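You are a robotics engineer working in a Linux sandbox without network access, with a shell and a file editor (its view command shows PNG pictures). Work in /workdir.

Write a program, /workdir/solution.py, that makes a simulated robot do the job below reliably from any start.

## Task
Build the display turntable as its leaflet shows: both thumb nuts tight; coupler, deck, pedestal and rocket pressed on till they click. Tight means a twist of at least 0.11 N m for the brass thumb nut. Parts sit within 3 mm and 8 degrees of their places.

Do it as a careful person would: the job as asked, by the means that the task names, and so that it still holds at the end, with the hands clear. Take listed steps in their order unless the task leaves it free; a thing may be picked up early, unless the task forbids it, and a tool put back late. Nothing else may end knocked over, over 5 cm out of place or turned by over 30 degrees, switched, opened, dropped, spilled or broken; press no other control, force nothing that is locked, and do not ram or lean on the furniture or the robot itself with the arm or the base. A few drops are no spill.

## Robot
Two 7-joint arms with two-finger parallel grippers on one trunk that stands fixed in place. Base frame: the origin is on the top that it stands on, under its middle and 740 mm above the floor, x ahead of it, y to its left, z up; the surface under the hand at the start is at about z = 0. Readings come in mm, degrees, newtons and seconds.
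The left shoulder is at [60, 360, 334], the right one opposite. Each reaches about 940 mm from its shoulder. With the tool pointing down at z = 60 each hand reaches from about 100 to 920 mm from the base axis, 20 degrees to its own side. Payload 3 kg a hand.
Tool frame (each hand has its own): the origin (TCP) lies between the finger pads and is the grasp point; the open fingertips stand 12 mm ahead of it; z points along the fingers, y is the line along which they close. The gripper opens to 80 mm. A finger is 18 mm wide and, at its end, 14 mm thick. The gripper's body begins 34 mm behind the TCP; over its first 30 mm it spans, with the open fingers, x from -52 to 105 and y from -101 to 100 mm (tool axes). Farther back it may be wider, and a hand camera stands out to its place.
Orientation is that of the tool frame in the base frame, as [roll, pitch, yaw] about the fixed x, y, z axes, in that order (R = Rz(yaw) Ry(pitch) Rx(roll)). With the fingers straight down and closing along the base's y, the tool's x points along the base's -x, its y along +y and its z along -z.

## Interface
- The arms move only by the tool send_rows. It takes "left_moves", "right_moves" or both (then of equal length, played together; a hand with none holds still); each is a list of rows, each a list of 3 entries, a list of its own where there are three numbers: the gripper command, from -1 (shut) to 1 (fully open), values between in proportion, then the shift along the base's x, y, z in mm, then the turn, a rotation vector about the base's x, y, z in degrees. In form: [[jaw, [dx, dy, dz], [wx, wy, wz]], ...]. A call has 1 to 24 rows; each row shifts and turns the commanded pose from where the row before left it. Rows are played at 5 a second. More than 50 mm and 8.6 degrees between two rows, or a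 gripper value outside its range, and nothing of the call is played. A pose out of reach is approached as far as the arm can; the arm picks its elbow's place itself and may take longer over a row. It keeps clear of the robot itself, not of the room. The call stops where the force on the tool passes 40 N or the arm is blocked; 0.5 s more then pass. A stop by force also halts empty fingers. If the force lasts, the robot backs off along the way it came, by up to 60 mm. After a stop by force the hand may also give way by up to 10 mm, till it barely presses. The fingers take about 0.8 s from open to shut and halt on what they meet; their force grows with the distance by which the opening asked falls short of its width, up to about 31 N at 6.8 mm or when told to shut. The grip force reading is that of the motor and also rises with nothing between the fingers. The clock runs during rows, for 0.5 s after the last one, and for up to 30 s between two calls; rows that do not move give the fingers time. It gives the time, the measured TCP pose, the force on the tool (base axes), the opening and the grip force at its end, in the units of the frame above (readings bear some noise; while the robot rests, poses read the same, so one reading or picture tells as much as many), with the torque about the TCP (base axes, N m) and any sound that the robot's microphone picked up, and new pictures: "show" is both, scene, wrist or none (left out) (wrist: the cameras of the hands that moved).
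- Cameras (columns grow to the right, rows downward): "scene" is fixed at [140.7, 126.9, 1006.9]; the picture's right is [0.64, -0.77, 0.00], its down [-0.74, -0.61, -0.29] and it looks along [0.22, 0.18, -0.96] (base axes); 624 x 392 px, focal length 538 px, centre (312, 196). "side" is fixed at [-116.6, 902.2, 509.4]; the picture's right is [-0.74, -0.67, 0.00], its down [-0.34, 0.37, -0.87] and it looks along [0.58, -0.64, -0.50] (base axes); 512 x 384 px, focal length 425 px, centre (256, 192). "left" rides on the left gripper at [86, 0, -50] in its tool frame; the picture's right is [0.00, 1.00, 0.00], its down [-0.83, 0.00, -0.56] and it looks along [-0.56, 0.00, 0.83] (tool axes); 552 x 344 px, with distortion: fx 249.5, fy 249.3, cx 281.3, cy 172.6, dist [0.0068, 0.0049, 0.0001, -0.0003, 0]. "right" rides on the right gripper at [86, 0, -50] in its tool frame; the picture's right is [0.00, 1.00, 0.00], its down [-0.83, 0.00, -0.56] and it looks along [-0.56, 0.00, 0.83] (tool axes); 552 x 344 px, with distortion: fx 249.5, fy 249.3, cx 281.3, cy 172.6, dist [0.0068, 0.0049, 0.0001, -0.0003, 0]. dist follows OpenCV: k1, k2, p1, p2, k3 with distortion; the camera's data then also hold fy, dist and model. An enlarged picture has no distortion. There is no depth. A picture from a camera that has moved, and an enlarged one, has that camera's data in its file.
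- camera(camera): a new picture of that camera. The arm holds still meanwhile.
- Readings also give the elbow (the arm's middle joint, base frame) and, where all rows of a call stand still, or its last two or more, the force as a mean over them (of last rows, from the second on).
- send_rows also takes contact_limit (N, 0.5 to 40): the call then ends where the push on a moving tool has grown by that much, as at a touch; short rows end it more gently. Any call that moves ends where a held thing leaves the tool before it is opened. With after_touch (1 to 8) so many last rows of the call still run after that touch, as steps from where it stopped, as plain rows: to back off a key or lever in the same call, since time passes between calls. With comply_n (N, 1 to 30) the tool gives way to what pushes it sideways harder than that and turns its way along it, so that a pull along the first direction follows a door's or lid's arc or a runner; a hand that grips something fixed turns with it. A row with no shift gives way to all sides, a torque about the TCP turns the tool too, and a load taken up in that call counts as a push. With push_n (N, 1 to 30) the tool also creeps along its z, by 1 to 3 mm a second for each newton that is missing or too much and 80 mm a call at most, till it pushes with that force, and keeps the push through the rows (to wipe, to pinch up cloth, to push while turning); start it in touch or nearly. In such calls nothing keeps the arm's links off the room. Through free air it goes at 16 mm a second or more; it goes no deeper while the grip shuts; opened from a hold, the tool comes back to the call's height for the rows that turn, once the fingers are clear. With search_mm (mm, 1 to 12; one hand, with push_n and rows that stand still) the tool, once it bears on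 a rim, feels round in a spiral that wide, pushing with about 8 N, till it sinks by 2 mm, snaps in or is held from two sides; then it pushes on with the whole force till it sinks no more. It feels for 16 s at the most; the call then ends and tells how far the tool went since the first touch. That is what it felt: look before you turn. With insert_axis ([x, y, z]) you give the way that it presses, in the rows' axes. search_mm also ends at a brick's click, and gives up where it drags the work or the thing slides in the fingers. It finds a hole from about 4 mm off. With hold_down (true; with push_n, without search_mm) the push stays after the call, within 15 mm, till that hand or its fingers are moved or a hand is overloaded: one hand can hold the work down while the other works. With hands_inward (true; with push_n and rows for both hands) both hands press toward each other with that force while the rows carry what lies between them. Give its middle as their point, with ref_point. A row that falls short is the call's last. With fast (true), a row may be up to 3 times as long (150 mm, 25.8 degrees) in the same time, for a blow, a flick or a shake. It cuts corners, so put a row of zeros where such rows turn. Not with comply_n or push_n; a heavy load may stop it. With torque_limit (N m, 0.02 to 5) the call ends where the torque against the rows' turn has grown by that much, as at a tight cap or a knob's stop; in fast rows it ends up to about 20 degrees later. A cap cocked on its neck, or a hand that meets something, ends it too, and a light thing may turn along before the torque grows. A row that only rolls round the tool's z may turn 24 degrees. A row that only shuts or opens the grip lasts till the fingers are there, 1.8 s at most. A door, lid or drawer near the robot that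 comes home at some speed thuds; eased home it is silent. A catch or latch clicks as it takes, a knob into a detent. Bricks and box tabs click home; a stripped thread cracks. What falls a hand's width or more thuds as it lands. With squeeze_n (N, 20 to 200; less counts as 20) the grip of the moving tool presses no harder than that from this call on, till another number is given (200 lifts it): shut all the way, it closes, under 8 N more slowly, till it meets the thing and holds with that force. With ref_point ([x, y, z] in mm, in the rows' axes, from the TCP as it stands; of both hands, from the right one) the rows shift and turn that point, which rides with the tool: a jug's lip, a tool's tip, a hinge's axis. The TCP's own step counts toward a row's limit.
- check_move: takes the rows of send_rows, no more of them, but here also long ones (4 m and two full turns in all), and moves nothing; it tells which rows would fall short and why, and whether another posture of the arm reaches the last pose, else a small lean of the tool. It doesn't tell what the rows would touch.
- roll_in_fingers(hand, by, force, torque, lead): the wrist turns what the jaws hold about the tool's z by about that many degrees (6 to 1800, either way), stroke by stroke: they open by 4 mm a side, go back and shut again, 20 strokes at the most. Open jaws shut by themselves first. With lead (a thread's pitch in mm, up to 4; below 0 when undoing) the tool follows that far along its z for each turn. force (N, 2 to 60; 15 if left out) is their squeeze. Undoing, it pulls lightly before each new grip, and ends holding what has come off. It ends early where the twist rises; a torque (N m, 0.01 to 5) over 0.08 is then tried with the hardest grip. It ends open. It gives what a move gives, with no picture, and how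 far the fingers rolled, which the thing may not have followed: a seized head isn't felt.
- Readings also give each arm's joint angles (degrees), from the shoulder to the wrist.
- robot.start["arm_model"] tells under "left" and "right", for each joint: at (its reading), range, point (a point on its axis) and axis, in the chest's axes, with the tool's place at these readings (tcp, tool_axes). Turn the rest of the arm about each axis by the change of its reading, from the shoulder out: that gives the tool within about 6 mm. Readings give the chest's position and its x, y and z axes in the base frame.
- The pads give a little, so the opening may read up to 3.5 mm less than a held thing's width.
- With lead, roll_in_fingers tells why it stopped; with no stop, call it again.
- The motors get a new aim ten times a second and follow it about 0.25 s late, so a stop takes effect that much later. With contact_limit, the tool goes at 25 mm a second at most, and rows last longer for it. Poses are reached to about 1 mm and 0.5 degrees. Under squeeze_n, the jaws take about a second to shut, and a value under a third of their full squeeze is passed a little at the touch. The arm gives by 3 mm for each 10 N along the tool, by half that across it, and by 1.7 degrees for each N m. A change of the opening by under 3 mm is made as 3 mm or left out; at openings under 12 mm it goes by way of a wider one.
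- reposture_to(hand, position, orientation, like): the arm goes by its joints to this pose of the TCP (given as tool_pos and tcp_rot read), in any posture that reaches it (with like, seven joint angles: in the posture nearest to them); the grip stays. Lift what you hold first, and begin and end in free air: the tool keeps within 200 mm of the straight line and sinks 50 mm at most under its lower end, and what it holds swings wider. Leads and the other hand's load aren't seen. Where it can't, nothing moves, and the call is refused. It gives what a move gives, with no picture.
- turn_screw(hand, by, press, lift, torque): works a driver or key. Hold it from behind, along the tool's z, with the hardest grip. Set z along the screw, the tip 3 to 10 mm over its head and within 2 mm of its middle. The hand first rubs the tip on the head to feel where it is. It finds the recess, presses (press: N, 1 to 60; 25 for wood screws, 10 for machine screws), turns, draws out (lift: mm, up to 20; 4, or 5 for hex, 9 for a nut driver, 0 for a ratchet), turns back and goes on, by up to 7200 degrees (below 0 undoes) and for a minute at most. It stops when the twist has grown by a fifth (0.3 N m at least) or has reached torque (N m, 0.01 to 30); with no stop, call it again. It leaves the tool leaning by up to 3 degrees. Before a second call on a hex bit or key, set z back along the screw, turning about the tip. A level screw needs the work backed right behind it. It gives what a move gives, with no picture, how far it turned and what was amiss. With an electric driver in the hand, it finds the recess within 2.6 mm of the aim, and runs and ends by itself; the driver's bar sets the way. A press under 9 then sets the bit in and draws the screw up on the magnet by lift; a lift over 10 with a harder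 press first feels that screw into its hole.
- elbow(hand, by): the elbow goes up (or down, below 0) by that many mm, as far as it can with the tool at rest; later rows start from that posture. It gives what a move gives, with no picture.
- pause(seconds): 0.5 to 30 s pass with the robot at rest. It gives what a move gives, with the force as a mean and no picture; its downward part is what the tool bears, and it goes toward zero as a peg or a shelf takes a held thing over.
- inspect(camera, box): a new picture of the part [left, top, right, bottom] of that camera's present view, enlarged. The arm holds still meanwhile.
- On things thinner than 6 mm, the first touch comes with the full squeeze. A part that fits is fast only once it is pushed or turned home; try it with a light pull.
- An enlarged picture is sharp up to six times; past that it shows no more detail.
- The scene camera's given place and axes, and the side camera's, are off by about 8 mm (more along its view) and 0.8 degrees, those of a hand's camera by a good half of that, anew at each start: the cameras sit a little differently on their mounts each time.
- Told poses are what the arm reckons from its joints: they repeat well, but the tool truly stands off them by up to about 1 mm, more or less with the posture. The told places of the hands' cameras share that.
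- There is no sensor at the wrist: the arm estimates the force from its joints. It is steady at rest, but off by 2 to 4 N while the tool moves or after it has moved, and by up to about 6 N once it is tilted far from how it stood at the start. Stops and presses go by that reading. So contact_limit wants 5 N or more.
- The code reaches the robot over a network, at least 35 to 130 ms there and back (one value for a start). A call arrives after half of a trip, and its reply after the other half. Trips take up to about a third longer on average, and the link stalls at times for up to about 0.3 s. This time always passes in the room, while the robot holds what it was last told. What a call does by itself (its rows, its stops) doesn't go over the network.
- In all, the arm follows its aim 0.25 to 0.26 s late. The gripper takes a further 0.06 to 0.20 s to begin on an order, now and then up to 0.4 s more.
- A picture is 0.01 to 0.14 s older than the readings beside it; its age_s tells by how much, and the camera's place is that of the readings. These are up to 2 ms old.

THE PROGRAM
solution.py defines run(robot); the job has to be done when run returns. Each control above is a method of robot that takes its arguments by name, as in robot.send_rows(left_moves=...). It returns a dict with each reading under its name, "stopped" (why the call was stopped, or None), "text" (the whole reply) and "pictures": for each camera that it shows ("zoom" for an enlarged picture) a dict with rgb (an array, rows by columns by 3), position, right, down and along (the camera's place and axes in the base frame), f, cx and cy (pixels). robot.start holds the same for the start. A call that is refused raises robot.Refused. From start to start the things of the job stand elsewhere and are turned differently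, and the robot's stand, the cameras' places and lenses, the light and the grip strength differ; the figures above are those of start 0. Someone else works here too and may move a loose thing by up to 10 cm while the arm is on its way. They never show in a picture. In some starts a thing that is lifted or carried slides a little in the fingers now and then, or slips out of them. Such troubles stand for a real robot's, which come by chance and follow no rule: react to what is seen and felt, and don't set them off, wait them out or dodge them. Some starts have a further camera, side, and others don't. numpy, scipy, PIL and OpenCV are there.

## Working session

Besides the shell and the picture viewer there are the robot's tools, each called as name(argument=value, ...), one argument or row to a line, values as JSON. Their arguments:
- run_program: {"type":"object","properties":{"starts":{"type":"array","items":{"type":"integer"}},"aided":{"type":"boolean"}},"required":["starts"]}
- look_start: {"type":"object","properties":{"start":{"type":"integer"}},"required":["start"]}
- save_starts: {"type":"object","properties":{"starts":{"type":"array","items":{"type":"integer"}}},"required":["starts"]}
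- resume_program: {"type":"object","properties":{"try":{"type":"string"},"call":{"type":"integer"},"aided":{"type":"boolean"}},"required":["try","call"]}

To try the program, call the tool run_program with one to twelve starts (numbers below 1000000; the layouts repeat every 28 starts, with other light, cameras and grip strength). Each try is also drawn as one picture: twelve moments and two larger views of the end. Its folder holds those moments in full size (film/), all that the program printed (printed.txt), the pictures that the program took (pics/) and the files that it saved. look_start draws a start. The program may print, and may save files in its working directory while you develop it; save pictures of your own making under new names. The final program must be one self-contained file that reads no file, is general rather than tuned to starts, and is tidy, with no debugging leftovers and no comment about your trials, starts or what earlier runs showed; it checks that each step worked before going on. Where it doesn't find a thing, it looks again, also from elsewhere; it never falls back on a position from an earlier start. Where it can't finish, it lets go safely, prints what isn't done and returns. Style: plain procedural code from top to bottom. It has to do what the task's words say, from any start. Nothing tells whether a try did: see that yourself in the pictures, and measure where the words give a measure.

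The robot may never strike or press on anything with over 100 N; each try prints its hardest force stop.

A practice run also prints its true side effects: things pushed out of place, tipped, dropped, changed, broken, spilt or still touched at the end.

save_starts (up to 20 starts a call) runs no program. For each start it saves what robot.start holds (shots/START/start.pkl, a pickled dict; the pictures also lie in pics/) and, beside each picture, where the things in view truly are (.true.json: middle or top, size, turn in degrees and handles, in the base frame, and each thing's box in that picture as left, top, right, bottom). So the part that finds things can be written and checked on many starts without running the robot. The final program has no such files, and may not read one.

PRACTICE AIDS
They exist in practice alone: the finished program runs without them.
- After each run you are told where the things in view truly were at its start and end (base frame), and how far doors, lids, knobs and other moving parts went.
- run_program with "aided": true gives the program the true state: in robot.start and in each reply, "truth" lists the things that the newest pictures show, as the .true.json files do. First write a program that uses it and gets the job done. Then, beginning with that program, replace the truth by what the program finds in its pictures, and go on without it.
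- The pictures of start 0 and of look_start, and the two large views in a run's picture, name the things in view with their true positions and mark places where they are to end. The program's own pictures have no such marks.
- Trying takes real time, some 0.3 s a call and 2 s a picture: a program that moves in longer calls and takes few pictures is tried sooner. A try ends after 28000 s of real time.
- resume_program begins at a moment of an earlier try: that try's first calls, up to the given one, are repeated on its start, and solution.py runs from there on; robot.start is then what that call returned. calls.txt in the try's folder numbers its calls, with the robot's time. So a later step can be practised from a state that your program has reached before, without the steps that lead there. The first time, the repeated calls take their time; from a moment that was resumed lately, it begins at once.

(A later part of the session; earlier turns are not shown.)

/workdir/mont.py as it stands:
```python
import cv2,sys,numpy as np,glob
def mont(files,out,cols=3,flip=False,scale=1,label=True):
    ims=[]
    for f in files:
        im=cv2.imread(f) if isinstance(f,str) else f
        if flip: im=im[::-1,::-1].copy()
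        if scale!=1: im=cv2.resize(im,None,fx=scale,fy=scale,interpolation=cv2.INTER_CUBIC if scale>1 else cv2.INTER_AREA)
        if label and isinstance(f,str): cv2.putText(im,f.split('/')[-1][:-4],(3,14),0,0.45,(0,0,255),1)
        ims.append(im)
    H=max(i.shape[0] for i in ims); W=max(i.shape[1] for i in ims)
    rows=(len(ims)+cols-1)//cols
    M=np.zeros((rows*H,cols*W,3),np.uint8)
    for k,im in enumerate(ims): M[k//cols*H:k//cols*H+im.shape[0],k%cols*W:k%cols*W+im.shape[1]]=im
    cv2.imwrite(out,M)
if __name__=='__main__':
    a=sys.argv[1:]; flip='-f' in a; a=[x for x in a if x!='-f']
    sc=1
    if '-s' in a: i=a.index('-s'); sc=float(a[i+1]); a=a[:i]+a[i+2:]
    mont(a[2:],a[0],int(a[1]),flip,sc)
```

```bash
cd /workdir; cat src/i_looking.py src/y_debug.py; cat lg.sh build.sh
```

```text
# ---------------------------------------------------------------- looking with the left hand's camera

# Where the camera stands to look over the whole top; each search goes on to the next list.
STATIONS = [[(370, y, 470) for y in (660, 420, 180, -60)], [(440, y, 430) for y in (-120, 90, 300, 510, 720)],
            [(330, y, 520) for y in (760, 530, 280, 40)]]
SURVEY_BOXES = [(138, 0, 414, 184), (138, 160, 414, 344)]
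FINGER_BOX, FINGER_OPENING = (120, 170, 440, 344), 50


def take_view(cell, box=None):
    """A picture from the hand at rest: of this part of what its camera sees, or of all."""
    if not cell.at_rest:
        call(cell, "pause", seconds=0.5)
    box = [int(side) for side in ((0, 0, *cell.lens.size) if box is None else box)]
    picture, tool = call(cell, "inspect", camera="left", box=box)["pictures"]["zoom"], tool_now(cell)
    screens = [(finger_shape(cell.now["left_opening"]), tool)] + ([(cell.held.shape, tool @ cell.held.hold)] if cell.held else [])
    return SimpleNamespace(
        tool=tool, camera=tool @ cell.mount, f=picture["f"], centre=np.array([picture["cx"], picture["cy"]]) - 0.5, screens=screens,
        size=np.array(picture["rgb"].shape[1::-1]), image=cv2.GaussianBlur(np.float32(picture["rgb"]), (0, 0), 0.8) * cell.gains)


def close_view(cell, point, radius):
    """An enlarged picture of what lies within this radius of the point."""
    lens, seen = cell.lens, moved(inv(tool_now(cell) @ cell.mount), point)
    depth = max(seen[2], 40)
    half = lens.size / 2 * np.clip(2 * radius * lens.f / depth / lens.size[1], 1 / 6, 1)
    middle = np.clip(seen[:2] / depth * lens.f + lens.centre, half, lens.size - half)
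    return take_view(cell, np.r_[middle - half, middle + half])


def point_camera(cell, target, distance, pitch=10, yaw=0):
    """Bring the camera this far from the target, with the hand as near to this yaw as the arm allows."""
    around, options = surroundings(cell), []
    for turn, flatter, farther in product(range(-150, 181, 30), (0, 20), (0, 60)):
        pose = pointing_down(STILL, yaw + turn, pitch - flatter)
        pose[:3, 3] = target - moved(pose @ cell.mount, (distance + farther) * UP)
        joints = postures(pose)
        if len(joints):
            cost = posture_cost(joints, arm_room(joints, around, True, load_points(cell)), around)
            options.append(SimpleNamespace(cost=cost.min() + abs(turn) + 2 * flatter + farther, joints=joints[cost.argmin()]))
    if not cheapest(options):
        raise RuntimeError("the camera can't be brought to where it would see")
    travel(cell, cheapest(options).joints)


def go_to_station(cell, station):
    point_camera(cell, station * (1 - UP), station[2], pitch=34)


def survey(cell):
    """Pictures of the whole top, from other places than the last time."""
    views, cell.surveys = [], cell.surveys + 1
    for station in STATIONS[(cell.surveys - 1) % len(STATIONS)]:
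        go_to_station(cell, station)
        if not cell.held:
            set_jaws(cell, WIDE_OPEN)
        views += [take_view(cell, box) for box in SURVEY_BOXES]
    for view in views:
        read_colours(view)
    return views


def finger_marks(opening):
    """The lines on the fingers that face the camera: each tip, and both borders of the light side."""
    lines = [((3, 10.8), (8.5, 10.8)), ((9.55, 7), (9.55, -5)), ((14.35, 6), (14.35, -4))]
    marks = [(np.array([(8.75, side * (opening / 2 + y), z) for y, z in line]), np.array([1.0, 0, 0])) for line in lines for side in (1, -1)]
    return make_shape([(None, box((0, 1), (0, 1), (-101, -100)))], marks, 0.4)


def find_fingers(view, opening):
    """How far the dark fingertips stand, in the view, from where the camera's mount puts them."""
    dark_then_light = ([((y, 9.9), (y, 11.9)) for y in np.linspace(3, 8.5, 6)] + [((8.8, z), (10.3, z)) for z in np.linspace(-5, 7, 6)]
                       + [((6, z), (13, z)) for z in (-4, 1, 6)])
    steps, brightness, score = np.arange(-14, 14.1, 0.5), np.log(view.image.mean(2) + 6), 0
    shifts = box(steps, steps, steps)
    for pair, side in product(dark_then_light, (1, -1)):
        pixels = [project(view, moved(view.tool, shifts + (8.75, side * (opening / 2 + y), z))) for y, z in pair]
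        dark, light = (brightness[tuple(np.int32(np.clip(each + 0.5, 0, view.size - 1)).T[::-1])] for each in pixels)
        score = score + np.clip(light - dark, -0.6, 0.6)
    return shifts[score.argmax()]


def calibrate_on_fingers(cell, view, shift=STILL):
    """Correct the camera's mount so that the fingers are seen where they are; gives how well they match."""
    view.camera, view.screens = view.tool @ cell.mount, []
    pose, share = fit([view], finger_marks(cell.now["left_opening"]), view.tool @ frame(shift), np.array([1.5, 1.5, 1.5, 0, 0, 0.7]), 1.2,
                      view.tool[:3, :3], STILL)
    log("fingers", vec(inv(view.tool) @ pose), share); shot("fingers", view, [(finger_marks(cell.now["left_opening"]), pose)])  #dbg
    if share > 0.4:
        cell.mount = inv(pose) @ view.camera
    return share


def prepare_camera(cell):
    """Set the camera's colours by the wooden top, and its place on the hand by the fingers."""
    for station in (STATIONS[0][2], STATIONS[0][1], STATIONS[1][2]):
        go_to_station(cell, station)
        set_jaws(cell, FINGER_OPENING)
        cell.gains = cell.gains * white_balance([take_view(cell)])
        view = take_view(cell, FINGER_BOX)
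        if calibrate_on_fingers(cell, view, find_fingers(view, cell.now["left_opening"])) > 0.4:
            return
    raise RuntimeError("the hand's camera doesn't show the fingers")


def level_camera(cell):
    """Turn the camera's mount till the plinth, seen from close by, lies level."""
    view = close_view(cell, moved(cell.plinth.pose, TOP * UP), 110)
    set_jaws(cell, FINGER_OPENING)
    fingers = take_view(cell, FINGER_BOX)
    for _ in range(2):
        view.camera = view.tool @ cell.mount
        pose, share = fit([view], cell.plinth.shape, cell.plinth.pose, np.array([6, 6, 3, 1, 1, 2]), 6)
        eye, tilt = view.camera[:3, 3], np.degrees(np.cross(pose[:3, 2], UP))
        log("level", vec(pose), share)  #dbg
        if share < 0.5 or norm(tilt) > 2:
            raise RuntimeError("the plinth doesn't show clearly")
        levelling = frame(eye, tilt) @ frame(-eye)
        cell.mount, cell.plinth.pose = inv(view.tool) @ levelling @ view.camera, levelling @ pose
        calibrate_on_fingers(cell, fingers)


def find_plinth(cell, views):
    """Find the plinth in the survey, then look closely for its exact pose and for which way round it stands."""
    plinth = cell.plinth
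    for found in detect(views, {"plinth": plinth.shape})[:2]:
        plinth.pose = found.pose
        point_camera(cell, moved(plinth.pose, TOP * UP), 270)
        view = take_view(cell)
        plinth.pose = fit([view], plinth.shape, plinth.pose, np.array([6, 6, 3, 0, 0, 3]), 10)[0]
        view = close_view(cell, moved(plinth.pose, TOP * UP), 110)
        fits = [fit([view], plinth.shape, plinth.pose @ spin(turn), np.array([2, 2, 2, 0.5, 0.5, 1]), 3) for turn in (0, 90, 180, 270)]
        pose, share = max(fits, key=lambda entry: entry[1])
        plinth.pose = frame(turn=np.degrees(np.cross(pose[:3, 2], UP))) @ pose
        plinth.pose[:3, 3] = pose[:3, 3]
        log("plinth", vec(plinth.pose), [round(s, 2) for _, s in fits], true_of(cell, plinth)); shot("plinth", view, [(plinth.shape, pose)])  #dbg
        if share > 0.45:
            return
    raise RuntimeError("the plinth is not to be seen")


def track_plinth(cell):
    """Bring the plinth's pose up to date from where the hand is; tells whether it was seen about where it had been."""
    plinth, view = cell.plinth, take_view(cell)
    pose, share = fit([view], plinth.shape, plinth.pose, np.array([4, 4, 0.7, 0, 0, 3]), 6)
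    log("track", vec(pose), round(share, 2), true_of(cell, plinth)); shot("track", view, [(plinth.shape, pose)])  #dbg
    if share > 0.4:
        plinth.pose = pose
    return share > 0.4


def refresh(cell, views):
    """Bring what is known of the loose things up to date with these views."""
    for thing in [thing for thing in cell.things if thing.name not in ("plinth", "leaflet")]:
        showing = [view for view in views if in_sight(view, thing, cell.things)]
        if showing:
            seen = judged(showing, thing)
            thing.pose, thing.sureness = seen.pose, seen.sureness
            log_thing("lost" if seen.sureness < 0.2 else "kept", cell, thing)  #dbg
    cell.things = [thing for thing in cell.things if thing.sureness > 0.2]
    wanted = [step.name for step in cell.steps if not step.turns]
    for names in ({"rack"} | {"deck"} & set(wanted), set(wanted) - {"deck"}):
        for thing in detect(views, {name: SHAPES[name] for name in sorted(names)}, cell.things):
            if thing.sureness > 0.35 or sum(other.name == thing.name for other in cell.things) < wanted.count(thing.name):
                cell.things.append(thing)
                log_thing("new", cell, thing)  #dbg


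def take_stock(cell, views):
    """Work out from a survey where everything stands, and where the top is bare."""
    for view in views:
        view.camera = view.tool @ cell.mount
    cell.things = [cell.plinth] + (find_leaflets(views, cell.plinth.pose[0, 3] + 90) or [t for t in cell.things if t.name == "leaflet"])
    log("leaflets", [vec(t.pose) for t in cell.things[1:]])  #dbg
    refresh(cell, views)
    cell.wood, cell.stale = np.float32(bare_wood(views, GROUND)), False
    log_missing(cell)  #dbg


def look_over(cell):
    views = survey(cell)
    find_plinth(cell, views)
    if not cell.level:
        level_camera(cell)
        cell.level = True
    take_stock(cell, views)


def look_around(cell):
    """Open the fingers, if there is room, and see what lies under the hand."""
    if not cell.held and hand_room(surroundings(cell).points, cell.aim, WIDE_OPEN) > 4:
        set_jaws(cell, WIDE_OPEN)
    view = take_view(cell)
    read_colours(view)
    refresh(cell, [view])
    shot("around", view, [(t.shape, t.pose) for t in cell.things])  #dbg


def measure_hold(cell):
    """See how the part really sits in the fingers; tells whether it was seen there."""
    part = cell.held
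    view = close_view(cell, moved(tool_now(cell) @ part.hold, part.shape.middle), 1.2 * part.shape.radius)
    view.screens, pads = view.screens[:1], moved(inv(part.hold), PAD * UP)
    loose, grooved = np.array([2, 0.3, 2, 0.7, 4, 1.5]), np.array([0.4, 0.3, 2, 0.4, 0.7, 3 if KINDS[part.name].symmetry else 0])

    def fitted(slide, spread):
        return fit([view], part.shape, view.tool @ slide @ part.hold, spread, 2.5, view.tool[:3, :3], pads)

    pose, share = fitted(np.eye(4), loose if part.grip.closing or slant_of(part.hold) > 5 else grooved)
    if share < 0.55:
        slides = [frame((x, 0, z + PAD), (0, turn, 0)) @ frame(-PAD * UP) for x, z, turn in product((0, 4, -4), (0, 4, 8, -3), (0, 12, -12))]
        other, best = max((fitted(slide, loose) for slide in slides), key=lambda entry: entry[1])
        pose, share = (other, best) if best > share + 0.08 else (pose, share)
    log("hold", part.name, vec(inv(view.tool) @ pose @ inv(part.hold)), round(share, 2)); shot("hold", view, [(part.shape, pose)])  #dbg
    if share > 0.3:
        part.hold = inv(view.tool) @ pose
    return share > 0.3


def sharpen_on(cell, seat, radius):
    """Shift the plinth's pose till what lies round this seat matches exactly."""
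    plinth = cell.plinth
    view = close_view(cell, moved(plinth.pose @ seat, STILL), radius)
    pose, share = fit([view], plinth.shape, plinth.pose, np.array([0.7, 0.7, 0, 0, 0, 0]), 1.5)
    log("sharpen", (pose - plinth.pose)[:3, 3], round(share, 2)); shot("sharpen", view, [(plinth.shape, pose), *view.screens[1:]])  #dbg
    if share > 0.4:
        plinth.pose = pose


def seen_on_seat(cell, name, seat, heights):
    """The pose of a part on or above its seat, or None if it isn't to be seen there from any side."""
    shape, plinth = SHAPES[name], cell.plinth
    for yaw in (None, 0, 90, -90):
        if yaw is not None:
            leave(cell)
            point_camera(cell, moved(plinth.pose @ seat, shape.middle), 220, yaw=yaw)
        if track_plinth(cell):
            view = close_view(cell, moved(plinth.pose @ seat, shape.middle + np.mean(heights) * UP), 1.2 * shape.radius + 0.5 * max(heights))
            spread = np.array([0.4, 0.4, 2, 0, 0, 4 if KINDS[name].symmetry else 0])
            under = joined([(SHAPES["plinth"], np.eye(4))] + [(SHAPES[other], at) for other, at in cell.built if apart(at, seat)[0] > 1 or other != name])
            fits = [fit([view], shape, raised(plinth.pose @ seat, height), spread, 2, screens=[(under, plinth.pose)]) for height in heights]
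            pose, share = max(fits, key=lambda entry: entry[1])
            log("seen", name, vec(inv(plinth.pose @ seat) @ pose), [round(s, 2) for _, s in fits], true_of(cell, thing_at(name, pose))); shot("seen", view, [(shape, pose)], [(under, plinth.pose)])  #dbg
            if share > 0.4:
                return pose
    return None


import time as _time, pickle as _pickle, os as _os
np.set_printoptions(precision=2, suppress=True, linewidth=250)
_D = SimpleNamespace(log=None, n=0, truth=[], calls=0, t0=_time.time())
def vec(T): return np.r_[T[:3, 3], turn_of(T)]
def log(*a):
    if _D.log is None: _D.log = open('log.txt', 'w')
    print(*a, file=_D.log, flush=True)
def log_call(cell, control, arguments, reply):
    _D.calls += 1
    if reply.get('truth') and reply.get('pictures'): _D.truth = reply['truth']; _D.all = getattr(_D, 'all', {}); _D.all.update({(t['name'], tuple(t['centre'])): t for t in reply['truth']})
    if control in ('pause', 'inspect'): return
    n = cell.now; opts = {k: v for k, v in arguments.items() if k in ('contact_limit', 'push_n', 'search_mm', 'by')}
    extra = '; '.join(l[:110] for l in reply['text'].split('\n') if not l.startswith(('left_', 'right_', 'chest', 'time', 'left j', 'right j')))
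    like = f" dq {np.abs(np.array(arguments['like']) - n['left_joint angles']).max():.0f} dp {np.array(n['left_tool_pos']) - arguments['position']}" if 'like' in arguments else ''
    log(f"  #{_D.calls} t{n['time']} r{_time.time() - _D.t0:.0f} {control[:4]}{len(arguments.get('left_moves', ''))}{opts or ''} {n['left_tool_pos']} {n['left_tcp_rot']} F{n['left_ft_force']} w{n['left_opening']} g{n['left_grip_force']}{like} {extra}")
def true_of(cell, thing):
    m = middle_of(thing); c = [(norm(m[:2] - t['centre'][:2]), k) for k, t in enumerate(_D.truth) if t['name'].endswith(thing.name)]
    if not c: return 'T?'
    t = _D.truth[min(c)[1]]
    return f"T{t['centre']} y{t.get('yaw')} t{t.get('tilt')} d{min(c)[0]:.1f}"
def log_thing(what, cell, thing):
    if what == 'kept': return
    log(what, thing.name, middle_of(thing), f"lean {lean_of(thing.pose):.0f} yaw {np.degrees(np.arctan2(thing.pose[1, 1], thing.pose[0, 1])) - 90:.0f} sure {thing.sureness:.2f}", true_of(cell, thing) if what[:4] != 'plan' else '')
def log_missing(cell):
    log('stock', sorted(f"{t.name}:{t.sureness:.2f}" for t in cell.things))
def shot(name, view, items, screens=()):
    _D.n += 1
    im = np.uint8(np.clip(view.image, 0, 255))[:, :, ::-1].copy()
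    for m, T in items:
        for a in outline(view, m, T, screens)[1]: im[int(a[1] + 0.5), int(a[0] + 0.5)] = (255, 0, 255)
    cv2.imwrite(f'dbg_{_D.calls:04d}_{name}.jpg', im, [cv2.IMWRITE_JPEG_QUALITY, 88])
    if name in ('hold', 'seen', 'close', 'sharpen'):
        _pickle.dump(dict(view={k: v for k, v in vars(view).items() if k in ('tool', 'camera', 'f', 'centre', 'size')}, poses=[T for _, T in items], call=_D.calls), open(f'dbg_{_D.calls:04d}_{name}.pkl', 'wb'))
#!/bin/bash
# lg.sh run start from to [width]: log between call numbers
awk -v a=$3 -v b=$4 '/^  #/{n=substr($1,2)+0} n>=a&&n<=b&&!/off aim/' runs/$1_start$2/log.txt | sed -E 's/ r[0-9]+ / /; s/\{.contact_limit.: ([0-9]+)\}/c\1/; s/\{.push_n.: ([0-9]+)\}/P\1/; s/, /,/g; s/ +/ /g; s/ dq .*\]//; s/\[ /[/g' | cut -c1-${5:-170}
#!/bin/bash
# ./build.sh -> solution.py with logging; ./build.sh final -> the tidy one
if [ "$1" = final ]; then cat src/[a-x]_*.py | grep -v '#dbg$' > solution.py; else cat src/[a-y]_*.py > solution.py; fi
python -m py_compile solution.py && wc -l solution.py
```

```bash
cd /workdir; grep -n "=====\|TROUBLE" runs/039_start63/log.txt | head -40; sed -n 129,200p runs/039_start63/log.txt | grep -v "off aim" | sed -E 's/ r[0-9]+ / /; s/, /,/g; s/ +/ /g; s/ dq .*\]//' | cut -c1-190
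```

```text
6:===== spacer False 9.6
82:===== spacer False 96.8
129:===== motor False 140.0
178:TROUBLE the motor is not home on its seat
179:===== motor False 183.5
229:===== nut False 223.1
275:===== nut False 261.1
323:===== nut True 306.3
370:===== nut True 445.5
421:===== nut True 601.4
449:===== post False 644.5
495:===== post False 679.9
541:===== post False 717.3
588:===== post False 762.4
635:===== coupler False 810.2
722:===== deck False 916.8
770:===== pedestal False 957.3
822:===== rocket False 1006.9
===== motor False 140.0
plan (77,True,array([ 244.93, 244.46, 14.99,-124.5 ,-124.93, -5.44]),array([ 105., 15., -77., 157.,-154., -24., 94.])) motor [244.87 263.27 17.35] lean 0 yaw -90 sure 0.43 
 #102 t147.0 repo0 [245.0,244.4,105.5] [-180.0,-4.9,90.0] F[0.9,-0.6,-1.0] w80.0 g0.0 
 #103 t147.8 send1 [244.6,244.6,84.8] [-179.9,-5.1,90.2] F[1.8,0.8,0.3] w80.0 g0.2 
close 0.60 motor [245.13 264.25 17.35] lean 0 yaw -90 sure 0.25 T[245.0,264.0,18.0] y-90.0 t0 d0.3
 #107 t152.2 send1 [244.6,244.6,85.2] [-179.9,-5.1,90.4] F[2.0,0.3,-0.1] w35.5 g0.1 
 #108 t153.2 send2 [244.7,245.8,54.7] [-180.0,-5.2,89.8] F[1.0,0.2,0.2] w35.5 g0.0 
 #109 t155.5 send9{'contact_limit': 9} [245.1,245.5,15.0] [-180.0,-5.1,89.9] F[0.1,1.3,0.3] w35.5 g0.2 
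 #110 t156.5 send1 [245.1,245.5,15.2] [-180.0,-5.1,89.9] F[-0.2,1.2,0.3] w26.5 g32.5 
 #111 t157.7 send3 [245.3,245.7,32.0] [-179.9,-5.1,89.8] F[1.4,0.5,-2.7] w26.5 g33.2 
 #112 t158.8 send3 [244.9,245.6,85.2] [-179.9,-5.1,89.9] F[2.0,0.6,-3.4] w26.5 g32.7 
 #113 t159.8 send2 [244.7,244.3,105.8] [-179.9,-5.0,90.2] F[0.4,0.8,-3.7] w26.5 g33.3 
mount [ 290.07 75.2 43.21 -124.66 -124.78 -5.44] [ 53. -13. -2. 159. -6. 38. -34.] 23
 #114 t161.2 repo0 [300.1,150.3,94.0] [166.0,7.4,94.8] F[0.5,1.3,-2.2] w26.5 g32.7 
refused [ 95. 9. -64. 156. -130. -7. 79.] [ 53. -13. -2. 159. -6. 38. -34.] 4 reposture_to was refused: it found no way there; nothing moved
refused [ 95. 9. -64. 156. -130. -7. 79.] [ 74. -2. -33. 157. -68. 15. 23.] 3 reposture_to was refused: it found no way there; nothing moved
 #115 t162.8 repo0 [326.9,87.1,111.7] [159.3,9.2,94.2] F[0.1,1.6,-2.2] w26.5 g33.0 
 #116 t164.2 repo0 [345.2,66.5,137.7] [157.9,4.1,96.1] F[0.3,0.5,-1.7] w26.5 g32.8 
 #117 t166.6 repo0 [289.9,75.0,174.8] [179.7,-4.9,90.1] F[1.7,1.2,-2.1] w26.5 g33.5 
 #118 t167.7 send3 [289.9,75.6,112.8] [179.8,-4.9,90.2] F[-0.9,1.0,-0.9] w26.5 g33.0 
hold motor [ 0.71 -0.01 0.52 -0.07 0.51 0. ] 0.63
track [290.01 120.21 -0.07 0. -0. -89.85] 0.92 T[290.0,120.0,28.0] y-90.0 t0 d0.5
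 #122 t170.0 send2 [290.5,74.8,75.7] [179.8,-4.5,90.2] F[0.6,0.6,-2.4] w26.5 g33.6 
 #123 t171.2 send3{'contact_limit': 9} [290.3,74.7,60.8] [179.9,-4.5,90.1] F[0.1,-0.2,-1.1] w26.5 g32.7 
hold motor [-0.08 0.03 0.01 -0.35 0.05 0.03] 0.59
track [290.19 119.58 -0.17 0. -0. -89.9 ] 0.9 T[290.0,120.0,28.0] y-90.0 t0 d0.2
sharpen [ 0.25 -0.09 -0. ] 0.8
 #128 t173.4 send1 [290.2,75.1,56.7] [-179.6,-4.5,90.1] F[-0.4,1.0,-0.7] w26.5 g32.8 
 #129 t177.1 send15{'contact_limit': 7} [290.3,74.9,43.8] [-179.9,-4.7,90.2] F[-0.1,-0.5,-0.4] w26.5 g32.6 stopped in row 15 (left hand): the force on the tool changed by as much as was aske
gap 0.5 of 10.5
 #130 t178.6 send1 [290.4,74.8,43.9] [-179.5,-4.4,90.0] F[0.6,-0.3,-1.0] w33.5 g0.1 
 #131 t179.7 send3 [290.6,75.0,59.9] [-179.5,-4.4,90.1] F[0.4,0.0,-3.5] w33.5 g0.0 
 #132 t180.9 send3 [290.4,74.6,112.8] [-179.5,-4.4,90.1] F[1.0,0.4,-2.0] w33.5 g0.0 
 #133 t182.3 send1 [290.4,74.4,112.7] [-179.5,-4.4,90.0] F[1.0,0.5,-2.0] w80.0 g0.1 
track [290.33 119.68 -0.44 0. -0. -89.94] 0.86 T[290.0,120.0,28.0] y-90.0 t0 d0.7
seen motor [-0.81 0.26 2.83 -0. 0. -0.29] [0.67,0.66,0.69,0.29,0.24] T[290.0,94.0,46.0] y-90.0 t1 d1.1
TROUBLE the motor is not home on its seat
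===== motor False 183.5
 #137 t185.4 send4 [289.5,75.0,174.9] [-179.5,-4.7,90.0] F[1.9,-0.1,-2.5] w80.0 g0.0 
plan (64,True,array([290.49, 77.1 , 45.34,122.3 ,121.82,-10.7 ]),array([ 49.,-17., 2.,166., 17., 23.,-55.])) motor [290.56 95. 47.75] lean 0 yaw -90 sure 2.00 
 #138 t188.2 repo0 [290.9,76.8,175.1] [-180.0,10.0,89.6] F[0.4,-0.3,-1.1] w80.0 g0.1 
 #139 t189.2 send2 [290.2,77.3,114.9] [-179.9,9.9,89.5] F[1.3,0.8,0.6] w80.0 g0.0 
new nut [ 256.16 -357.04 9.02] lean 90 yaw -1 sure 0.64 T[427.0,-30.0,7.0] y-96.0 t0 d369.0
new nut [ 220.4 -355.35 9.02] lean 90 yaw -269 sure 0.40 T[427.0,-30.0,7.0] y-96.0 t0 d385.4
close 0.59 motor [290.69 95.31 47.75] lean 0 yaw -90 sure 0.23 T[290.0,94.0,46.0] y-90.0 t1 d1.5
 #143 t195.4 send1 [290.2,77.2,115.1] [-180.0,9.8,89.6] F[1.6,0.9,0.6] w35.9 g0.1 
 #144 t196.4 send2 [290.8,77.0,86.0] [180.0,9.9,90.1] F[0.7,2.4,-1.0] w35.9 g0.0 
 #145 t198.8 send9{'contact_limit': 9} [290.3,77.5,45.4] [180.0,9.8,90.1] F[0.8,0.5,0.4] w35.9 g0.0 
 #146 t199.9 send1 [290.2,77.0,45.4] [180.0,9.8,90.0] F[1.0,-1.5,1.6] w26.5 g32.4 
 #147 t201.1 send3 [290.2,77.2,61.6] [180.0,9.9,90.1] F[2.3,0.3,-4.6] w26.5 g32.8 
 #148 t202.3 send3 [290.6,77.5,115.5] [180.0,9.9,90.0] F[1.7,0.7,-2.8] w26.5 g33.0 
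 #149 t203.4 send3 [290.4,77.7,176.1] [179.9,9.9,89.6] F[1.6,0.4,-3.4] w26.5 g33.2 
```

```bash
cd /workdir; ls runs/039_start63 | grep dbg | grep jpg | sed -n 20,50p | tr '\n' ' '; python mont.py /tmp/m.png 2 runs/039_start63/dbg_013[4-6]_*.jpg runs/039_start63/dbg_012[4-7]_hold.jpg; grep -n "=====\|TROUBLE" runs/039_start69/log.txt; grep -n "=====\|TROUBLE" runs/039_start86/log.txt;  grep -n "=====\|TROUBLE" runs/039_start84/log.txt
```

```text
dbg_0099_track.jpg dbg_0100_seen.jpg dbg_0105_around.jpg dbg_0106_close.jpg dbg_0120_hold.jpg dbg_0121_track.jpg dbg_0125_hold.jpg dbg_0126_track.jpg dbg_0127_sharpen.jpg dbg_0135_track.jpg dbg_0136_seen.jpg dbg_0141_around.jpg dbg_0142_close.jpg dbg_0153_hold.jpg dbg_0154_track.jpg dbg_0158_hold.jpg dbg_0159_track.jpg dbg_0160_sharpen.jpg dbg_0168_track.jpg dbg_0169_seen.jpg dbg_0174_around.jpg dbg_0175_close.jpg dbg_0186_hold.jpg dbg_0187_track.jpg dbg_0191_hold.jpg dbg_0192_track.jpg dbg_0193_sharpen.jpg dbg_0201_track.jpg dbg_0202_seen.jpg dbg_0207_around.jpg dbg_0208_close.jpg 6:===== spacer False 10.1
82:===== spacer False 98.6
202:===== motor False 266.7
250:TROUBLE the motor is not home on its seat
251:===== motor False 312.1
303:===== nut False 356.0
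351:===== nut False 398.4
372:TROUBLE the nut has slipped out of the fingers
373:===== nut False 417.6
460:===== nut True 551.4
520:TROUBLE the nut is not to be seen on its stud
521:===== nut True 729.4
535:TROUBLE the nut is not to be seen on its stud
536:===== nut True 749.3
550:TROUBLE the nut is not to be seen on its stud
6:===== spacer False 10.3
84:===== spacer False 109.9
133:===== motor False 179.6
179:===== nut False 216.5
228:===== nut False 265.5
276:===== nut True 312.2
329:===== nut True 475.0
339:TROUBLE something is in the way of the fingers at the nut
340:===== nut True 488.5
356:TROUBLE something is in the way of the fingers at the nut
357:===== nut True 497.8
373:TROUBLE something is in the way of the fingers at the nut
6:===== spacer False 10.2
83:===== spacer False 103.5
132:===== motor False 154.3
146:TROUBLE the fingers have not closed on the motor as they should
147:===== motor False 175.7
237:===== nut False 294.3
286:===== nut False 350.5
336:===== nut True 404.5
387:===== nut True 562.7
436:===== nut True 717.1
464:===== post False 764.1
510:===== post False 802.0
556:===== post False 839.0
605:===== post False 884.7
655:===== coupler False 930.9
745:===== deck False 1065.2
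795:===== pedestal False 1116.3
841:===== rocket False 1166.9
896:TROUBLE the rocket has slipped out of the fingers
897:===== rocket False 1223.7
944:TROUBLE something is in the way of the fingers at the rocket
945:===== rocket False 1309.8
963:TROUBLE something is in the way of the fingers at the rocket
```

View /tmp/m.png

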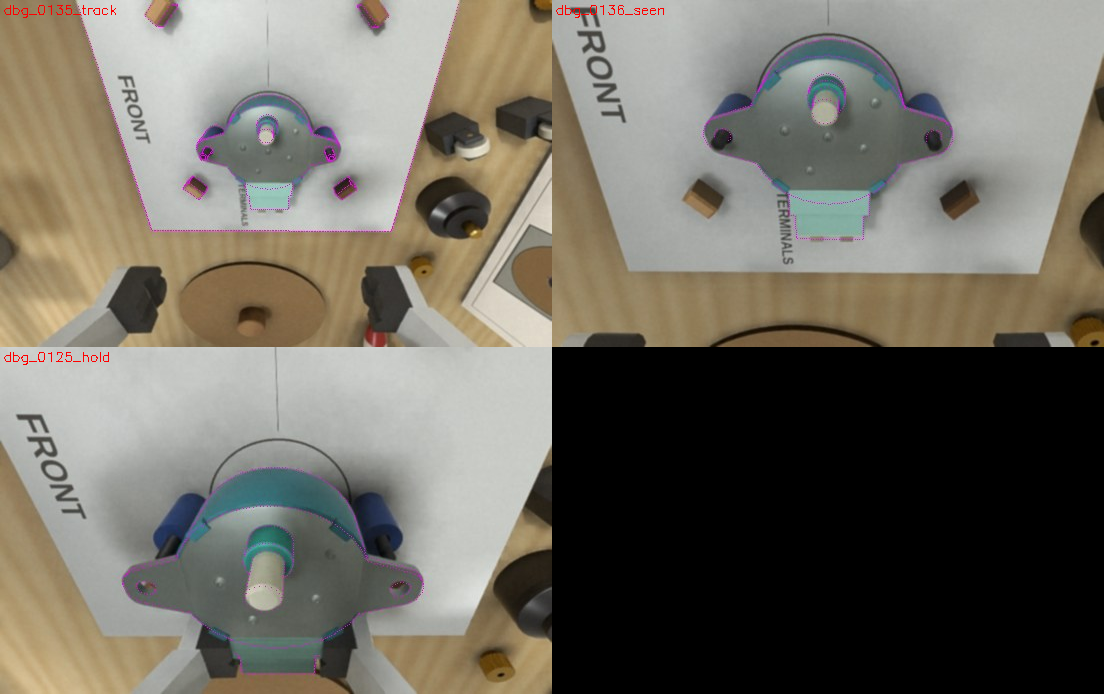

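```bash
cd /workdir; f(){ sed -n $2p runs/039_start$1/log.txt | grep -v "off aim" | sed -E 's/ r[0-9]+ / /; s/, /,/g; s/ +/ /g; s/ dq .*\]//' | cut -c1-${3:-210}; }; f 69 460,520; echo; f 86 318,345
```

```text
===== nut True 551.4
strokes 120 [370.42 156.55 68.29 171.19 55.62 -0. ] [ -8. -18. 46. 160. 23. 35. -127.]
 #356 t553.5 repo0 [371.0,156.1,174.8] [179.8,0.1,35.9] F[-0.7,0.1,2.6] w79.7 g0.1 
 #357 t554.5 send2 [370.5,157.0,138.1] [179.8,0.1,35.9] F[0.4,1.8,2.1] w79.7 g0.0 
track [339.02 169.82 -0.02 -0. 0. -89.88] 0.91 T[339.0,170.0,28.0] y-90.0 t0 d0.4
seen nut [-0.11 -0.09 -1.05 0. -0. 0. ] [0.42,0.81,0.8] T[371.0,156.0,59.0] y169.0 t0 d0.6
sharpen [ 0.18 0.31 -0. ] 0.45
 #362 t557.6 send1 [370.1,157.0,138.0] [179.8,0.1,35.9] F[0.3,0.6,1.9] w24.3 g0.1 
 #363 t558.5 send2 [370.6,155.8,93.8] [-180.0,0.1,35.9] F[-1.7,0.5,1.2] w24.3 g0.0 
 #364 t560.5 send7{'contact_limit': 9} [370.6,156.3,67.5] [-180.0,0.1,35.9] F[-0.7,-1.1,0.6] w24.3 g0.1 
 #365 t567.6 send24 [371.1,155.9,68.3] [-179.9,-0.1,36.2] F[-0.9,-1.1,3.3] w23.8 g0.0 
 #366 t574.4 send24 [371.4,156.3,68.1] [179.7,0.0,36.3] F[0.5,0.0,1.3] w23.8 g0.2 
 #367 t581.0 send24 [371.2,156.4,68.0] [179.9,0.1,36.5] F[-0.8,1.9,2.6] w23.8 g0.1 
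 #368 t587.6 send24 [370.8,156.2,67.6] [-179.8,-0.1,36.4] F[1.4,2.0,2.7] w24.0 g0.0 
 #369 t594.4 send24 [370.9,156.3,68.1] [-179.9,0.1,36.1] F[0.7,-1.6,1.5] w23.8 g0.1 
 #370 t601.0 send24 [370.9,156.2,68.4] [180.0,0.0,36.3] F[-0.5,0.1,2.2] w23.8 g0.1 
 #371 t608.2 roll0{'by': 110} [370.4,156.4,67.9] [-179.8,0.0,-74.3] F[-1.5,0.9,1.8] w27.8 g0.1 fingers rolled: 110.0; strokes: 2
 #372 t612.0 send16 [370.7,156.4,65.4] [179.9,-0.1,36.4] F[-2.3,-0.7,3.1] w23.8 g0.0 
 #373 t619.5 roll0{'by': 110} [369.7,156.8,66.5] [-180.0,0.0,-74.1] F[-0.9,0.0,0.3] w27.8 g0.0 fingers rolled: 110.0; strokes: 2
 #374 t623.3 send16 [371.7,156.8,64.7] [-180.0,-0.2,36.2] F[-1.0,0.6,1.0] w24.0 g0.0 
 #375 t630.5 roll0{'by': 110} [370.3,156.1,64.2] [-179.8,0.2,-73.9] F[0.2,-1.0,0.0] w27.8 g0.0 fingers rolled: 110.0; strokes: 2
 #376 t634.3 send16 [370.9,156.2,64.4] [179.8,-0.2,36.0] F[-0.3,2.0,1.4] w23.8 g0.1 
 #377 t641.8 roll0{'by': 110} [370.5,156.8,65.1] [179.9,0.0,-74.1] F[-1.1,1.4,0.4] w27.8 g0.0 fingers rolled: 110.0; strokes: 2
 #378 t645.7 send16 [370.6,156.9,63.0] [-179.9,0.0,35.8] F[-0.7,1.2,3.2] w23.8 g0.1 
 #379 t652.9 roll0{'by': 110} [370.2,157.0,63.8] [-180.0,0.1,-74.2] F[-1.1,-1.5,-1.5] w27.8 g0.0 fingers rolled: 110.0; strokes: 2
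 #380 t656.7 send16 [370.2,156.7,63.8] [-179.8,0.2,35.8] F[1.3,-0.8,1.4] w24.0 g0.0 
 #381 t663.9 roll0{'by': 110} [370.0,157.4,64.5] [179.9,0.0,-74.4] F[-1.8,-0.1,-0.7] w27.8 g0.1 fingers rolled: 110.0; strokes: 2
 #382 t667.7 send16 [370.1,155.2,63.9] [-179.9,0.1,36.2] F[0.7,-1.5,2.4] w23.8 g0.1 
 #383 t675.2 roll0{'by': 110} [369.4,156.9,64.6] [-179.7,0.0,-74.0] F[-1.4,1.5,1.8] w27.8 g0.2 fingers rolled: 110.0; strokes: 2
 #384 t679.0 send16 [371.3,157.1,63.3] [179.7,0.1,36.0] F[-1.1,2.1,2.7] w23.8 g0.1 
 #385 t692.2 roll0{'by': 110} [371.3,157.7,63.1] [-180.0,0.0,8.4] F[-0.8,0.7,2.1] w27.8 g0.1 fingers rolled: 21.0; strokes: 2; stopped: the twist at the wrist rose to the torque asked for
 #386 t693.6 send4 [370.6,155.9,63.6] [-180.0,0.1,36.1] F[-1.4,0.1,-0.9] w23.8 g0.1 
 #387 t706.7 roll0{'by': 110} [369.8,156.4,63.2] [-180.0,0.2,17.9] F[-0.2,1.8,1.2] w27.8 g0.2 fingers rolled: 17.0; strokes: 2; stopped: the twist at the wrist rose to the torque asked for
 #388 t707.9 send3 [371.1,156.1,63.7] [180.0,0.3,35.9] F[-1.7,-0.4,0.9] w23.8 g0.1 
 #389 t709.0 send3 [370.0,156.5,79.6] [-179.9,0.0,36.1] F[-0.6,0.8,-0.5] w23.8 g0.1 
 #390 t710.2 send3 [370.4,156.2,138.3] [180.0,0.0,36.1] F[1.1,-0.7,1.8] w23.8 g0.0 
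 #391 t711.6 send1 [370.5,156.2,138.1] [-179.9,0.0,36.1] F[1.4,-0.7,1.6] w79.9 g0.0 
track [336.74 170.4 -0.24 -0. 0. -89.49] 0.21 T[348.0,183.0,28.0] y-115.0 t0 d15.6
 #394 t713.8 send2 [369.8,156.6,175.2] [180.0,0.0,36.1] F[-0.3,1.6,-0.6] w79.9 g0.0 
 #395 t718.5 repo0 [357.7,153.5,189.5] [-179.8,-10.0,-179.8] F[0.5,-2.0,0.6] w79.9 g0.1 
track [337.26 170.11 0.09 -0. 0. -90.4 ] 0.18 T[348.0,183.0,28.0] y-115.0 t0 d15.6
 #398 t722.5 repo0 [373.2,143.1,189.1] [179.9,-10.1,-90.0] F[-2.3,0.4,0.6] w79.9 g0.1 
track [338.33 168.61 0.09 -0. 0. -90.15] 0.24 T[348.0,183.0,28.0] y-115.0 t0 d15.6
 #401 t728.3 repo0 [368.4,169.1,189.1] [-179.9,-10.0,89.6] F[-1.4,0.4,3.0] w79.9 g0.0 
track [338.43 172.36 0.18 -0. 0. -90.09] 0.22 T[348.0,183.0,28.0] y-115.0 t0 d15.6
TROUBLE the nut is not to be seen on its stud

 #237 t469.2 send2 [307.9,297.2,63.8] [180.0,0.0,12.0] F[-0.5,0.4,-0.2] w23.7 g0.1 
 #238 t470.3 send3 [307.4,297.5,79.0] [180.0,0.0,12.1] F[-0.7,0.6,-2.2] w23.7 g0.1 
 #239 t471.3 send2 [307.5,296.4,113.1] [180.0,-0.1,12.1] F[-2.5,0.0,0.4] w23.7 g0.1 
 #240 t472.6 send1 [307.5,296.5,112.9] [180.0,0.0,12.1] F[-2.4,-0.1,0.6] w79.7 g0.0 
track [278.9 315.99 0.01 -0. 0. -98.77] 0.87 T[280.0,316.0,28.0] y-99.0 t0 d3.6
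seen nut [ 0.08 -0.04 -0.41 -0. 0. 0. ] [0.51,0.87,0.85] T[309.0,297.0,55.0] y-136.0 t0 d1.2
 #244 t475.0 send1 [307.5,296.5,112.9] [180.0,0.0,12.1] F[-2.4,-0.2,0.7] w79.7 g0.1 
===== nut True 475.0
strokes 72 [245.64 306.95 68.61 164.44 73.21 -0. ] [ -48. -13. 54. 164. -156. -26. 31.]
 #245 t480.2 repo0 [566.6,250.3,261.6] [-143.8,35.1,-138.9] F[1.2,0.7,-5.4] w79.7 g0.0 
 #246 t484.7 repo0 [245.3,306.9,134.1] [-180.0,0.1,47.9] F[-0.4,-0.3,0.6] w79.7 g0.0 
track [279.28 315.34 -0.55 -0. 0. -98.87] 0.92 T[280.0,316.0,28.0] y-99.0 t0 d1.1
seen nut [ 0.03 0.07 -0.75 -0. 0. 0. ] [0.31,0.81,0.79] T[246.0,307.0,59.0] y-151.0 t0 d0.7
sharpen [0.14 0.23 0. ] 0.57
 #251 t487.5 send1 [245.4,306.8,134.1] [-180.0,0.1,47.9] F[-0.4,-0.4,0.6] w24.0 g0.1 
 #252 t488.5 send2 [246.2,306.2,110.0] [-180.0,0.1,48.0] F[-1.5,-0.3,0.7] w24.0 g0.0 left hand out of reach,approached as far as the arm can: row 2 (row 2: the arm would meet the robot's body; s
TROUBLE something is in the way of the fingers at the nut
===== nut True 488.5
 #253 t489.6 send3 [246.7,306.2,126.2] [-180.0,0.1,48.0] F[0.3,-0.4,-0.4] w24.0 g0.1 
 #254 t490.4 send1 [246.4,306.5,134.2] [-180.0,0.1,47.9] F[-0.5,0.5,-1.6] w24.0 g0.0 
 #255 t491.1 send1 [245.8,307.7,134.1] [-180.0,0.1,48.0] F[-0.5,0.4,-1.3] w24.0 g0.1 
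```

```bash
cd /workdir; grep -h "out of reach" runs/039_start86/log.txt | cut -c1-400 | head -3; grep -n "meet the robot" -r runs/039_start86/calls.txt | head -3 | cut -c1-600; for s in 63 69 84 86; do echo $s; grep -E "^strokes|send24|fingers rolled|^seen nut|===== nut" runs/039_start$s/log.txt | awk '/send24/{n++; next} /rolled/{match($0,/rolled: [0-9.]+/); r=r" "substr($0,RSTART+8,RLENGTH-8); next} {if(n||r)print "   calls24:",n,"rolls:",r; n=0; r=""; print substr($0,1,130)}'; done; cat dev.py
```

```text
  #252 t488.5 r607 send2 [246.2, 306.2, 110.0] [-180.0, 0.1, 48.0] F[-1.5, -0.3, 0.7] w24.0 g0.0 left hand out of reach, approached as far as the arm can: row 2 (row 2: the arm would meet the robot's body; s
  #263 t497.8 r615 send2 [246.1, 306.7, 110.1] [179.9, 0.1, 36.1] F[-1.7, 0.6, -0.5] w24.0 g0.1 left hand out of reach, approached as far as the arm can: row 2 (row 2: the arm would meet the robot's body; s
  #274 t506.7 r622 send2 [246.2, 306.2, 110.0] [179.9, 0.0, 36.0] F[0.3, 1.1, -0.6] w24.0 g0.0 left hand out of reach, approached as far as the arm can: row 2 (row 2: the arm would meet the robot's body; s
63
   calls24: 2 rolls: 
===== nut False 223.1
seen nut [-0.16 -0.01 -0.46 -0.    0.    0.  ] [0.69, 0.68, 0.24] T[322.0, 107.0, 59.0] y-96.0 t0 d0.4
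===== nut False 261.1
seen nut [-0.2  -0.02 -0.56  0.    0.   -0.  ] [0.72, 0.72, 0.21] T[258.0, 106.0, 59.0] y24.0 t0 d0.3
===== nut True 306.3
strokes 120 [321.43 106.49  68.44 -55.62 171.19   0.  ] [ -6. -24.  56. 160.  33.  38.  57.]
seen nut [-0.05 -0.05 -0.59  0.    0.    0.  ] [0.7, 0.69, 0.69] T[321.0, 107.0, 59.0] y-96.0 t0 d0.9
   calls24: 7 rolls:  110.0 110.0 110.0 110.0 64.0 17.0
seen nut [0.14 0.04 0.17 0.   0.   0.  ] [0.57, 0.7, 0.78] T[319.0, 106.0, 55.0] y-119.0 t0 d0.6
===== nut True 445.5
strokes 96 [256.65 111.04  68.46 -90.   155.88   0.  ] [ -1. -42.  64. 166.  52.  50.  75.]
seen nut [-0.08 -0.08 -0.53 -0.   -0.   -0.  ] [0.35, 0.75, 0.72] T[257.0, 111.0, 59.0] y19.0 t0 d0.8
   calls24: 7 rolls:  96.0 96.0 96.0 96.0 96.0 22.0 2.0
seen nut [-0.03 -0.12  0.26 -0.    0.   -0.  ] [0.44, 0.6, 0.85] T[256.0, 111.0, 55.0] y5.0 t0 d0.3
===== nut True 601.4
strokes 96 [318.94 104.26  63.66 -37.42 176.07   0.  ] [ 39. -15.   6. 162.   3.  33.  67.]
seen nut [-0.09 -0.1   0.14 -0.   -0.   -0.  ] [0.3, 0.7, 0.7] T[319.0, 104.0, 55.0] y-121.0 t0 d0.2
   calls24: 0 rolls:  2.0 2.0
seen nut [-0.05 -0.04 -0.   -0.    0.   -0.  ] [0.25, 0.76, 0.74] T[319.0, 105.0, 55.0] y-123.0 t0 d0.9
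69
   calls24: 2 rolls: 
===== nut False 356.0
seen nut [-0.14 -0.02 -0.49 -0.   -0.   -0.  ] [0.75, 0.74, 0.23] T[372.0, 156.0, 59.0] y169.0 t0 d0.7
===== nut False 398.4
===== nut False 417.6
seen nut [ 0.2  -0.17 -0.4   0.   -0.    0.  ] [0.74, 0.71, 0.27] T[308.0, 156.0, 59.0] y-27.0 t0 d0.4
===== nut True 551.4
strokes 120 [370.42 156.55  68.29 171.19  55.62  -0.  ] [  -8.  -18.   46.  160.   23.   35. -127.]
seen nut [-0.11 -0.09 -1.05  0.   -0.    0.  ] [0.42, 0.81, 0.8] T[371.0, 156.0, 59.0] y169.0 t0 d0.6
   calls24: 6 rolls:  110.0 110.0 110.0 110.0 110.0 110.0 110.0 21.0 17.0
===== nut True 729.4
strokes 120 [370.73 156.2   68.58 -55.62 171.19   0.  ] [ 29. -14.   5. 161.   2.  33.  68.]
===== nut True 749.3
strokes 120 [370.73 156.2   68.58 -55.62 171.19   0.  ] [ 29. -14.   5. 161.   2.  33.  68.]
84
   calls24: 2 rolls: 
===== nut False 294.3
seen nut [-0.   -0.17 -0.33 -0.   -0.    0.  ] [0.67, 0.67, 0.24] T[364.0, 245.0, 59.0] y-1.0 t0 d0.8
===== nut False 350.5
seen nut [-0.01  0.21 -0.56 -0.    0.    0.  ] [0.7, 0.31, 0.25] T[301.0, 248.0, 59.0] y-52.0 t0 d0.4
===== nut True 404.5
strokes 96 [364.1  245.24  68.53 -37.42 176.07   0.  ] [-39. -50.  71. 164.  60.  57.   3.]
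seen nut [ 0.08 -0.19 -0.39  0.   -0.   -0.  ] [0.67, 0.67, 0.67] T[364.0, 245.0, 59.0] y-1.0 t0 d0.3
   calls24: 7 rolls:  96.0 96.0 96.0 96.0 96.0 62.0 1.0
seen nut [ 0.04 -0.08  0.73 -0.    0.    0.  ] [0.4, 0.67, 0.76] T[364.0, 246.0, 55.0] y-16.0 t0 d0.7
===== nut True 562.7
strokes 96 [ 300.75  247.97   68.43 -105.8   145.62    0.  ] [-27.  12.  59. 150. 156. -26. -54.]
seen nut [-0.21  0.24 -0.48 -0.    0.   -0.  ] [0.35, 0.69, 0.7] T[301.0, 248.0, 59.0] y-52.0 t0 d0.3
   calls24: 7 rolls:  96.0 96.0 96.0 96.0 96.0 28.0 2.0
seen nut [ 0.08  0.12 -0.51 -0.    0.    0.  ] [0.52, 0.52, 0.77] T[301.0, 249.0, 55.0] y-70.0 t0 d0.6
===== nut True 717.1
strokes 96 [364.54 244.34  63.56 -18.82 179.01   0.  ] [-38. -48.  70. 164.  58.  55.  -8.]
seen nut [ 0.18 -0.26  0.33  0.   -0.   -0.  ] [0.22, 0.69, 0.69] T[364.0, 245.0, 55.0] y-18.0 t0 d0.7
   calls24: 0 rolls:  2.0 17.0
seen nut [ 0.01 -0.08  0.02 -0.    0.   -0.  ] [0.3, 0.69, 0.7] T[364.0, 245.0, 55.0] y-25.0 t0 d0.6
86
   calls24: 2 rolls: 
===== nut False 216.5
seen nut [-0.01 -0.22 -0.52 -0.   -0.    0.  ] [0.81, 0.32, 0.27] T[309.0, 297.0, 59.0] y-106.0 t0 d0.3
===== nut False 265.5
seen nut [-0.13 -0.02 -0.55 -0.    0.   -0.  ] [0.82, 0.79, 0.24] T[245.0, 302.0, 59.0] y-147.0 t0 d0.6
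===== nut True 312.2
strokes 96 [307.51 296.73  68.21 179.01  18.82  -0.  ] [-42.  11.  63. 152. 156. -25.  55.]
seen nut [ 0.06 -0.08 -0.62 -0.   -0.   -0.  ] [0.44, 0.82, 0.82] T[308.0, 297.0, 59.0] y-105.0 t0 d0.4
   calls24: 7 rolls:  96.0 96.0 96.0 96.0 96.0 96.0 2.0 11.0
seen nut [ 0.08 -0.04 -0.41 -0.    0.    0.  ] [0.51, 0.87, 0.85] T[309.0, 297.0, 55.0] y-136.0 t0 d1.2
===== nut True 475.0
strokes 72 [245.64 306.95  68.61 164.44  73.21  -0.  ] [ -48.  -13.   54.  164. -156.  -26.   31.]
seen nut [ 0.03  0.07 -0.75 -0.    0.    0.  ] [0.31, 0.81, 0.79] T[246.0, 307.0, 59.0] y-151.0 t0 d0.7
===== nut True 488.5
strokes 72 [246.14 306.6   68.05 171.19  55.62  -0.  ] [ -48.  -13.   54.  163. -156.  -26.   20.]
seen nut [-0.02  0.01 -0.68  0.    0.    0.  ] [0.3, 0.81, 0.79] T[246.0, 307.0, 59.0] y-151.0 t0 d0.4
===== nut True 497.8
strokes 72 [245.84 306.95  68.37 171.19  55.62  -0.  ] [ -48.  -13.   54.  164. -156.  -26.   20.]
seen nut [-0.04  0.03 -0.6   0.    0.    0.  ] [0.31, 0.81, 0.79] T[246.0, 307.0, 59.0] y-151.0 t0 d0.4
import pickle,glob,time,sys
def load(*names):
    g={}
    exec('\n'.join(open(f).read() for f in sorted(glob.glob('src/*.py')) if f[4] in names),g); return g
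globals().update(load(*'abc'))
np.set_printoptions(precision=2,suppress=True,linewidth=200)
def vec(T): return np.r_[T[:3,3],turn_of(T)]
def camT(p):
    T=np.eye(4); T[:3,:3]=Rotation.from_matrix(np.array([p['right'],p['down'],p['along']]).T).as_matrix(); T[:3,3]=p['position']; return T
def readT(r,h):
    T=np.eye(4); T[:3,:3]=Rotation.from_euler('xyz',r[h+'_tcp_rot'],degrees=True).as_matrix(); T[:3,3]=r[h+'_tool_pos']; return T
def mkview(p,fix=np.eye(4)):
    return SimpleNamespace(told=camT(p),camera=camT(p)@fix,f=p['f'],centre=np.array([p['cx'],p['cy']])-0.5,rgb=p['rgb'],size=np.array(p['rgb'].shape[1::-1]),image=cv2.GaussianBlur(p['rgb'].astype(np.float32),(0,0),0.8),screens=[])
def draw(view,items,scale=2,screens=()):
    im=cv2.resize(np.uint8(view.image)[:,:,::-1],None,fx=scale,fy=scale,interpolation=cv2.INTER_CUBIC)
    for m,T in items:
        for a in (outline(view,m,T,screens)[1]+0.5)*scale-0.5: cv2.circle(im,(int(a[0]*16),int(a[1]*16)),8,(255,0,255),-1,cv2.LINE_AA,4)
    return im
RUNS=sorted(glob.glob('runs/03[12]_*'))
```

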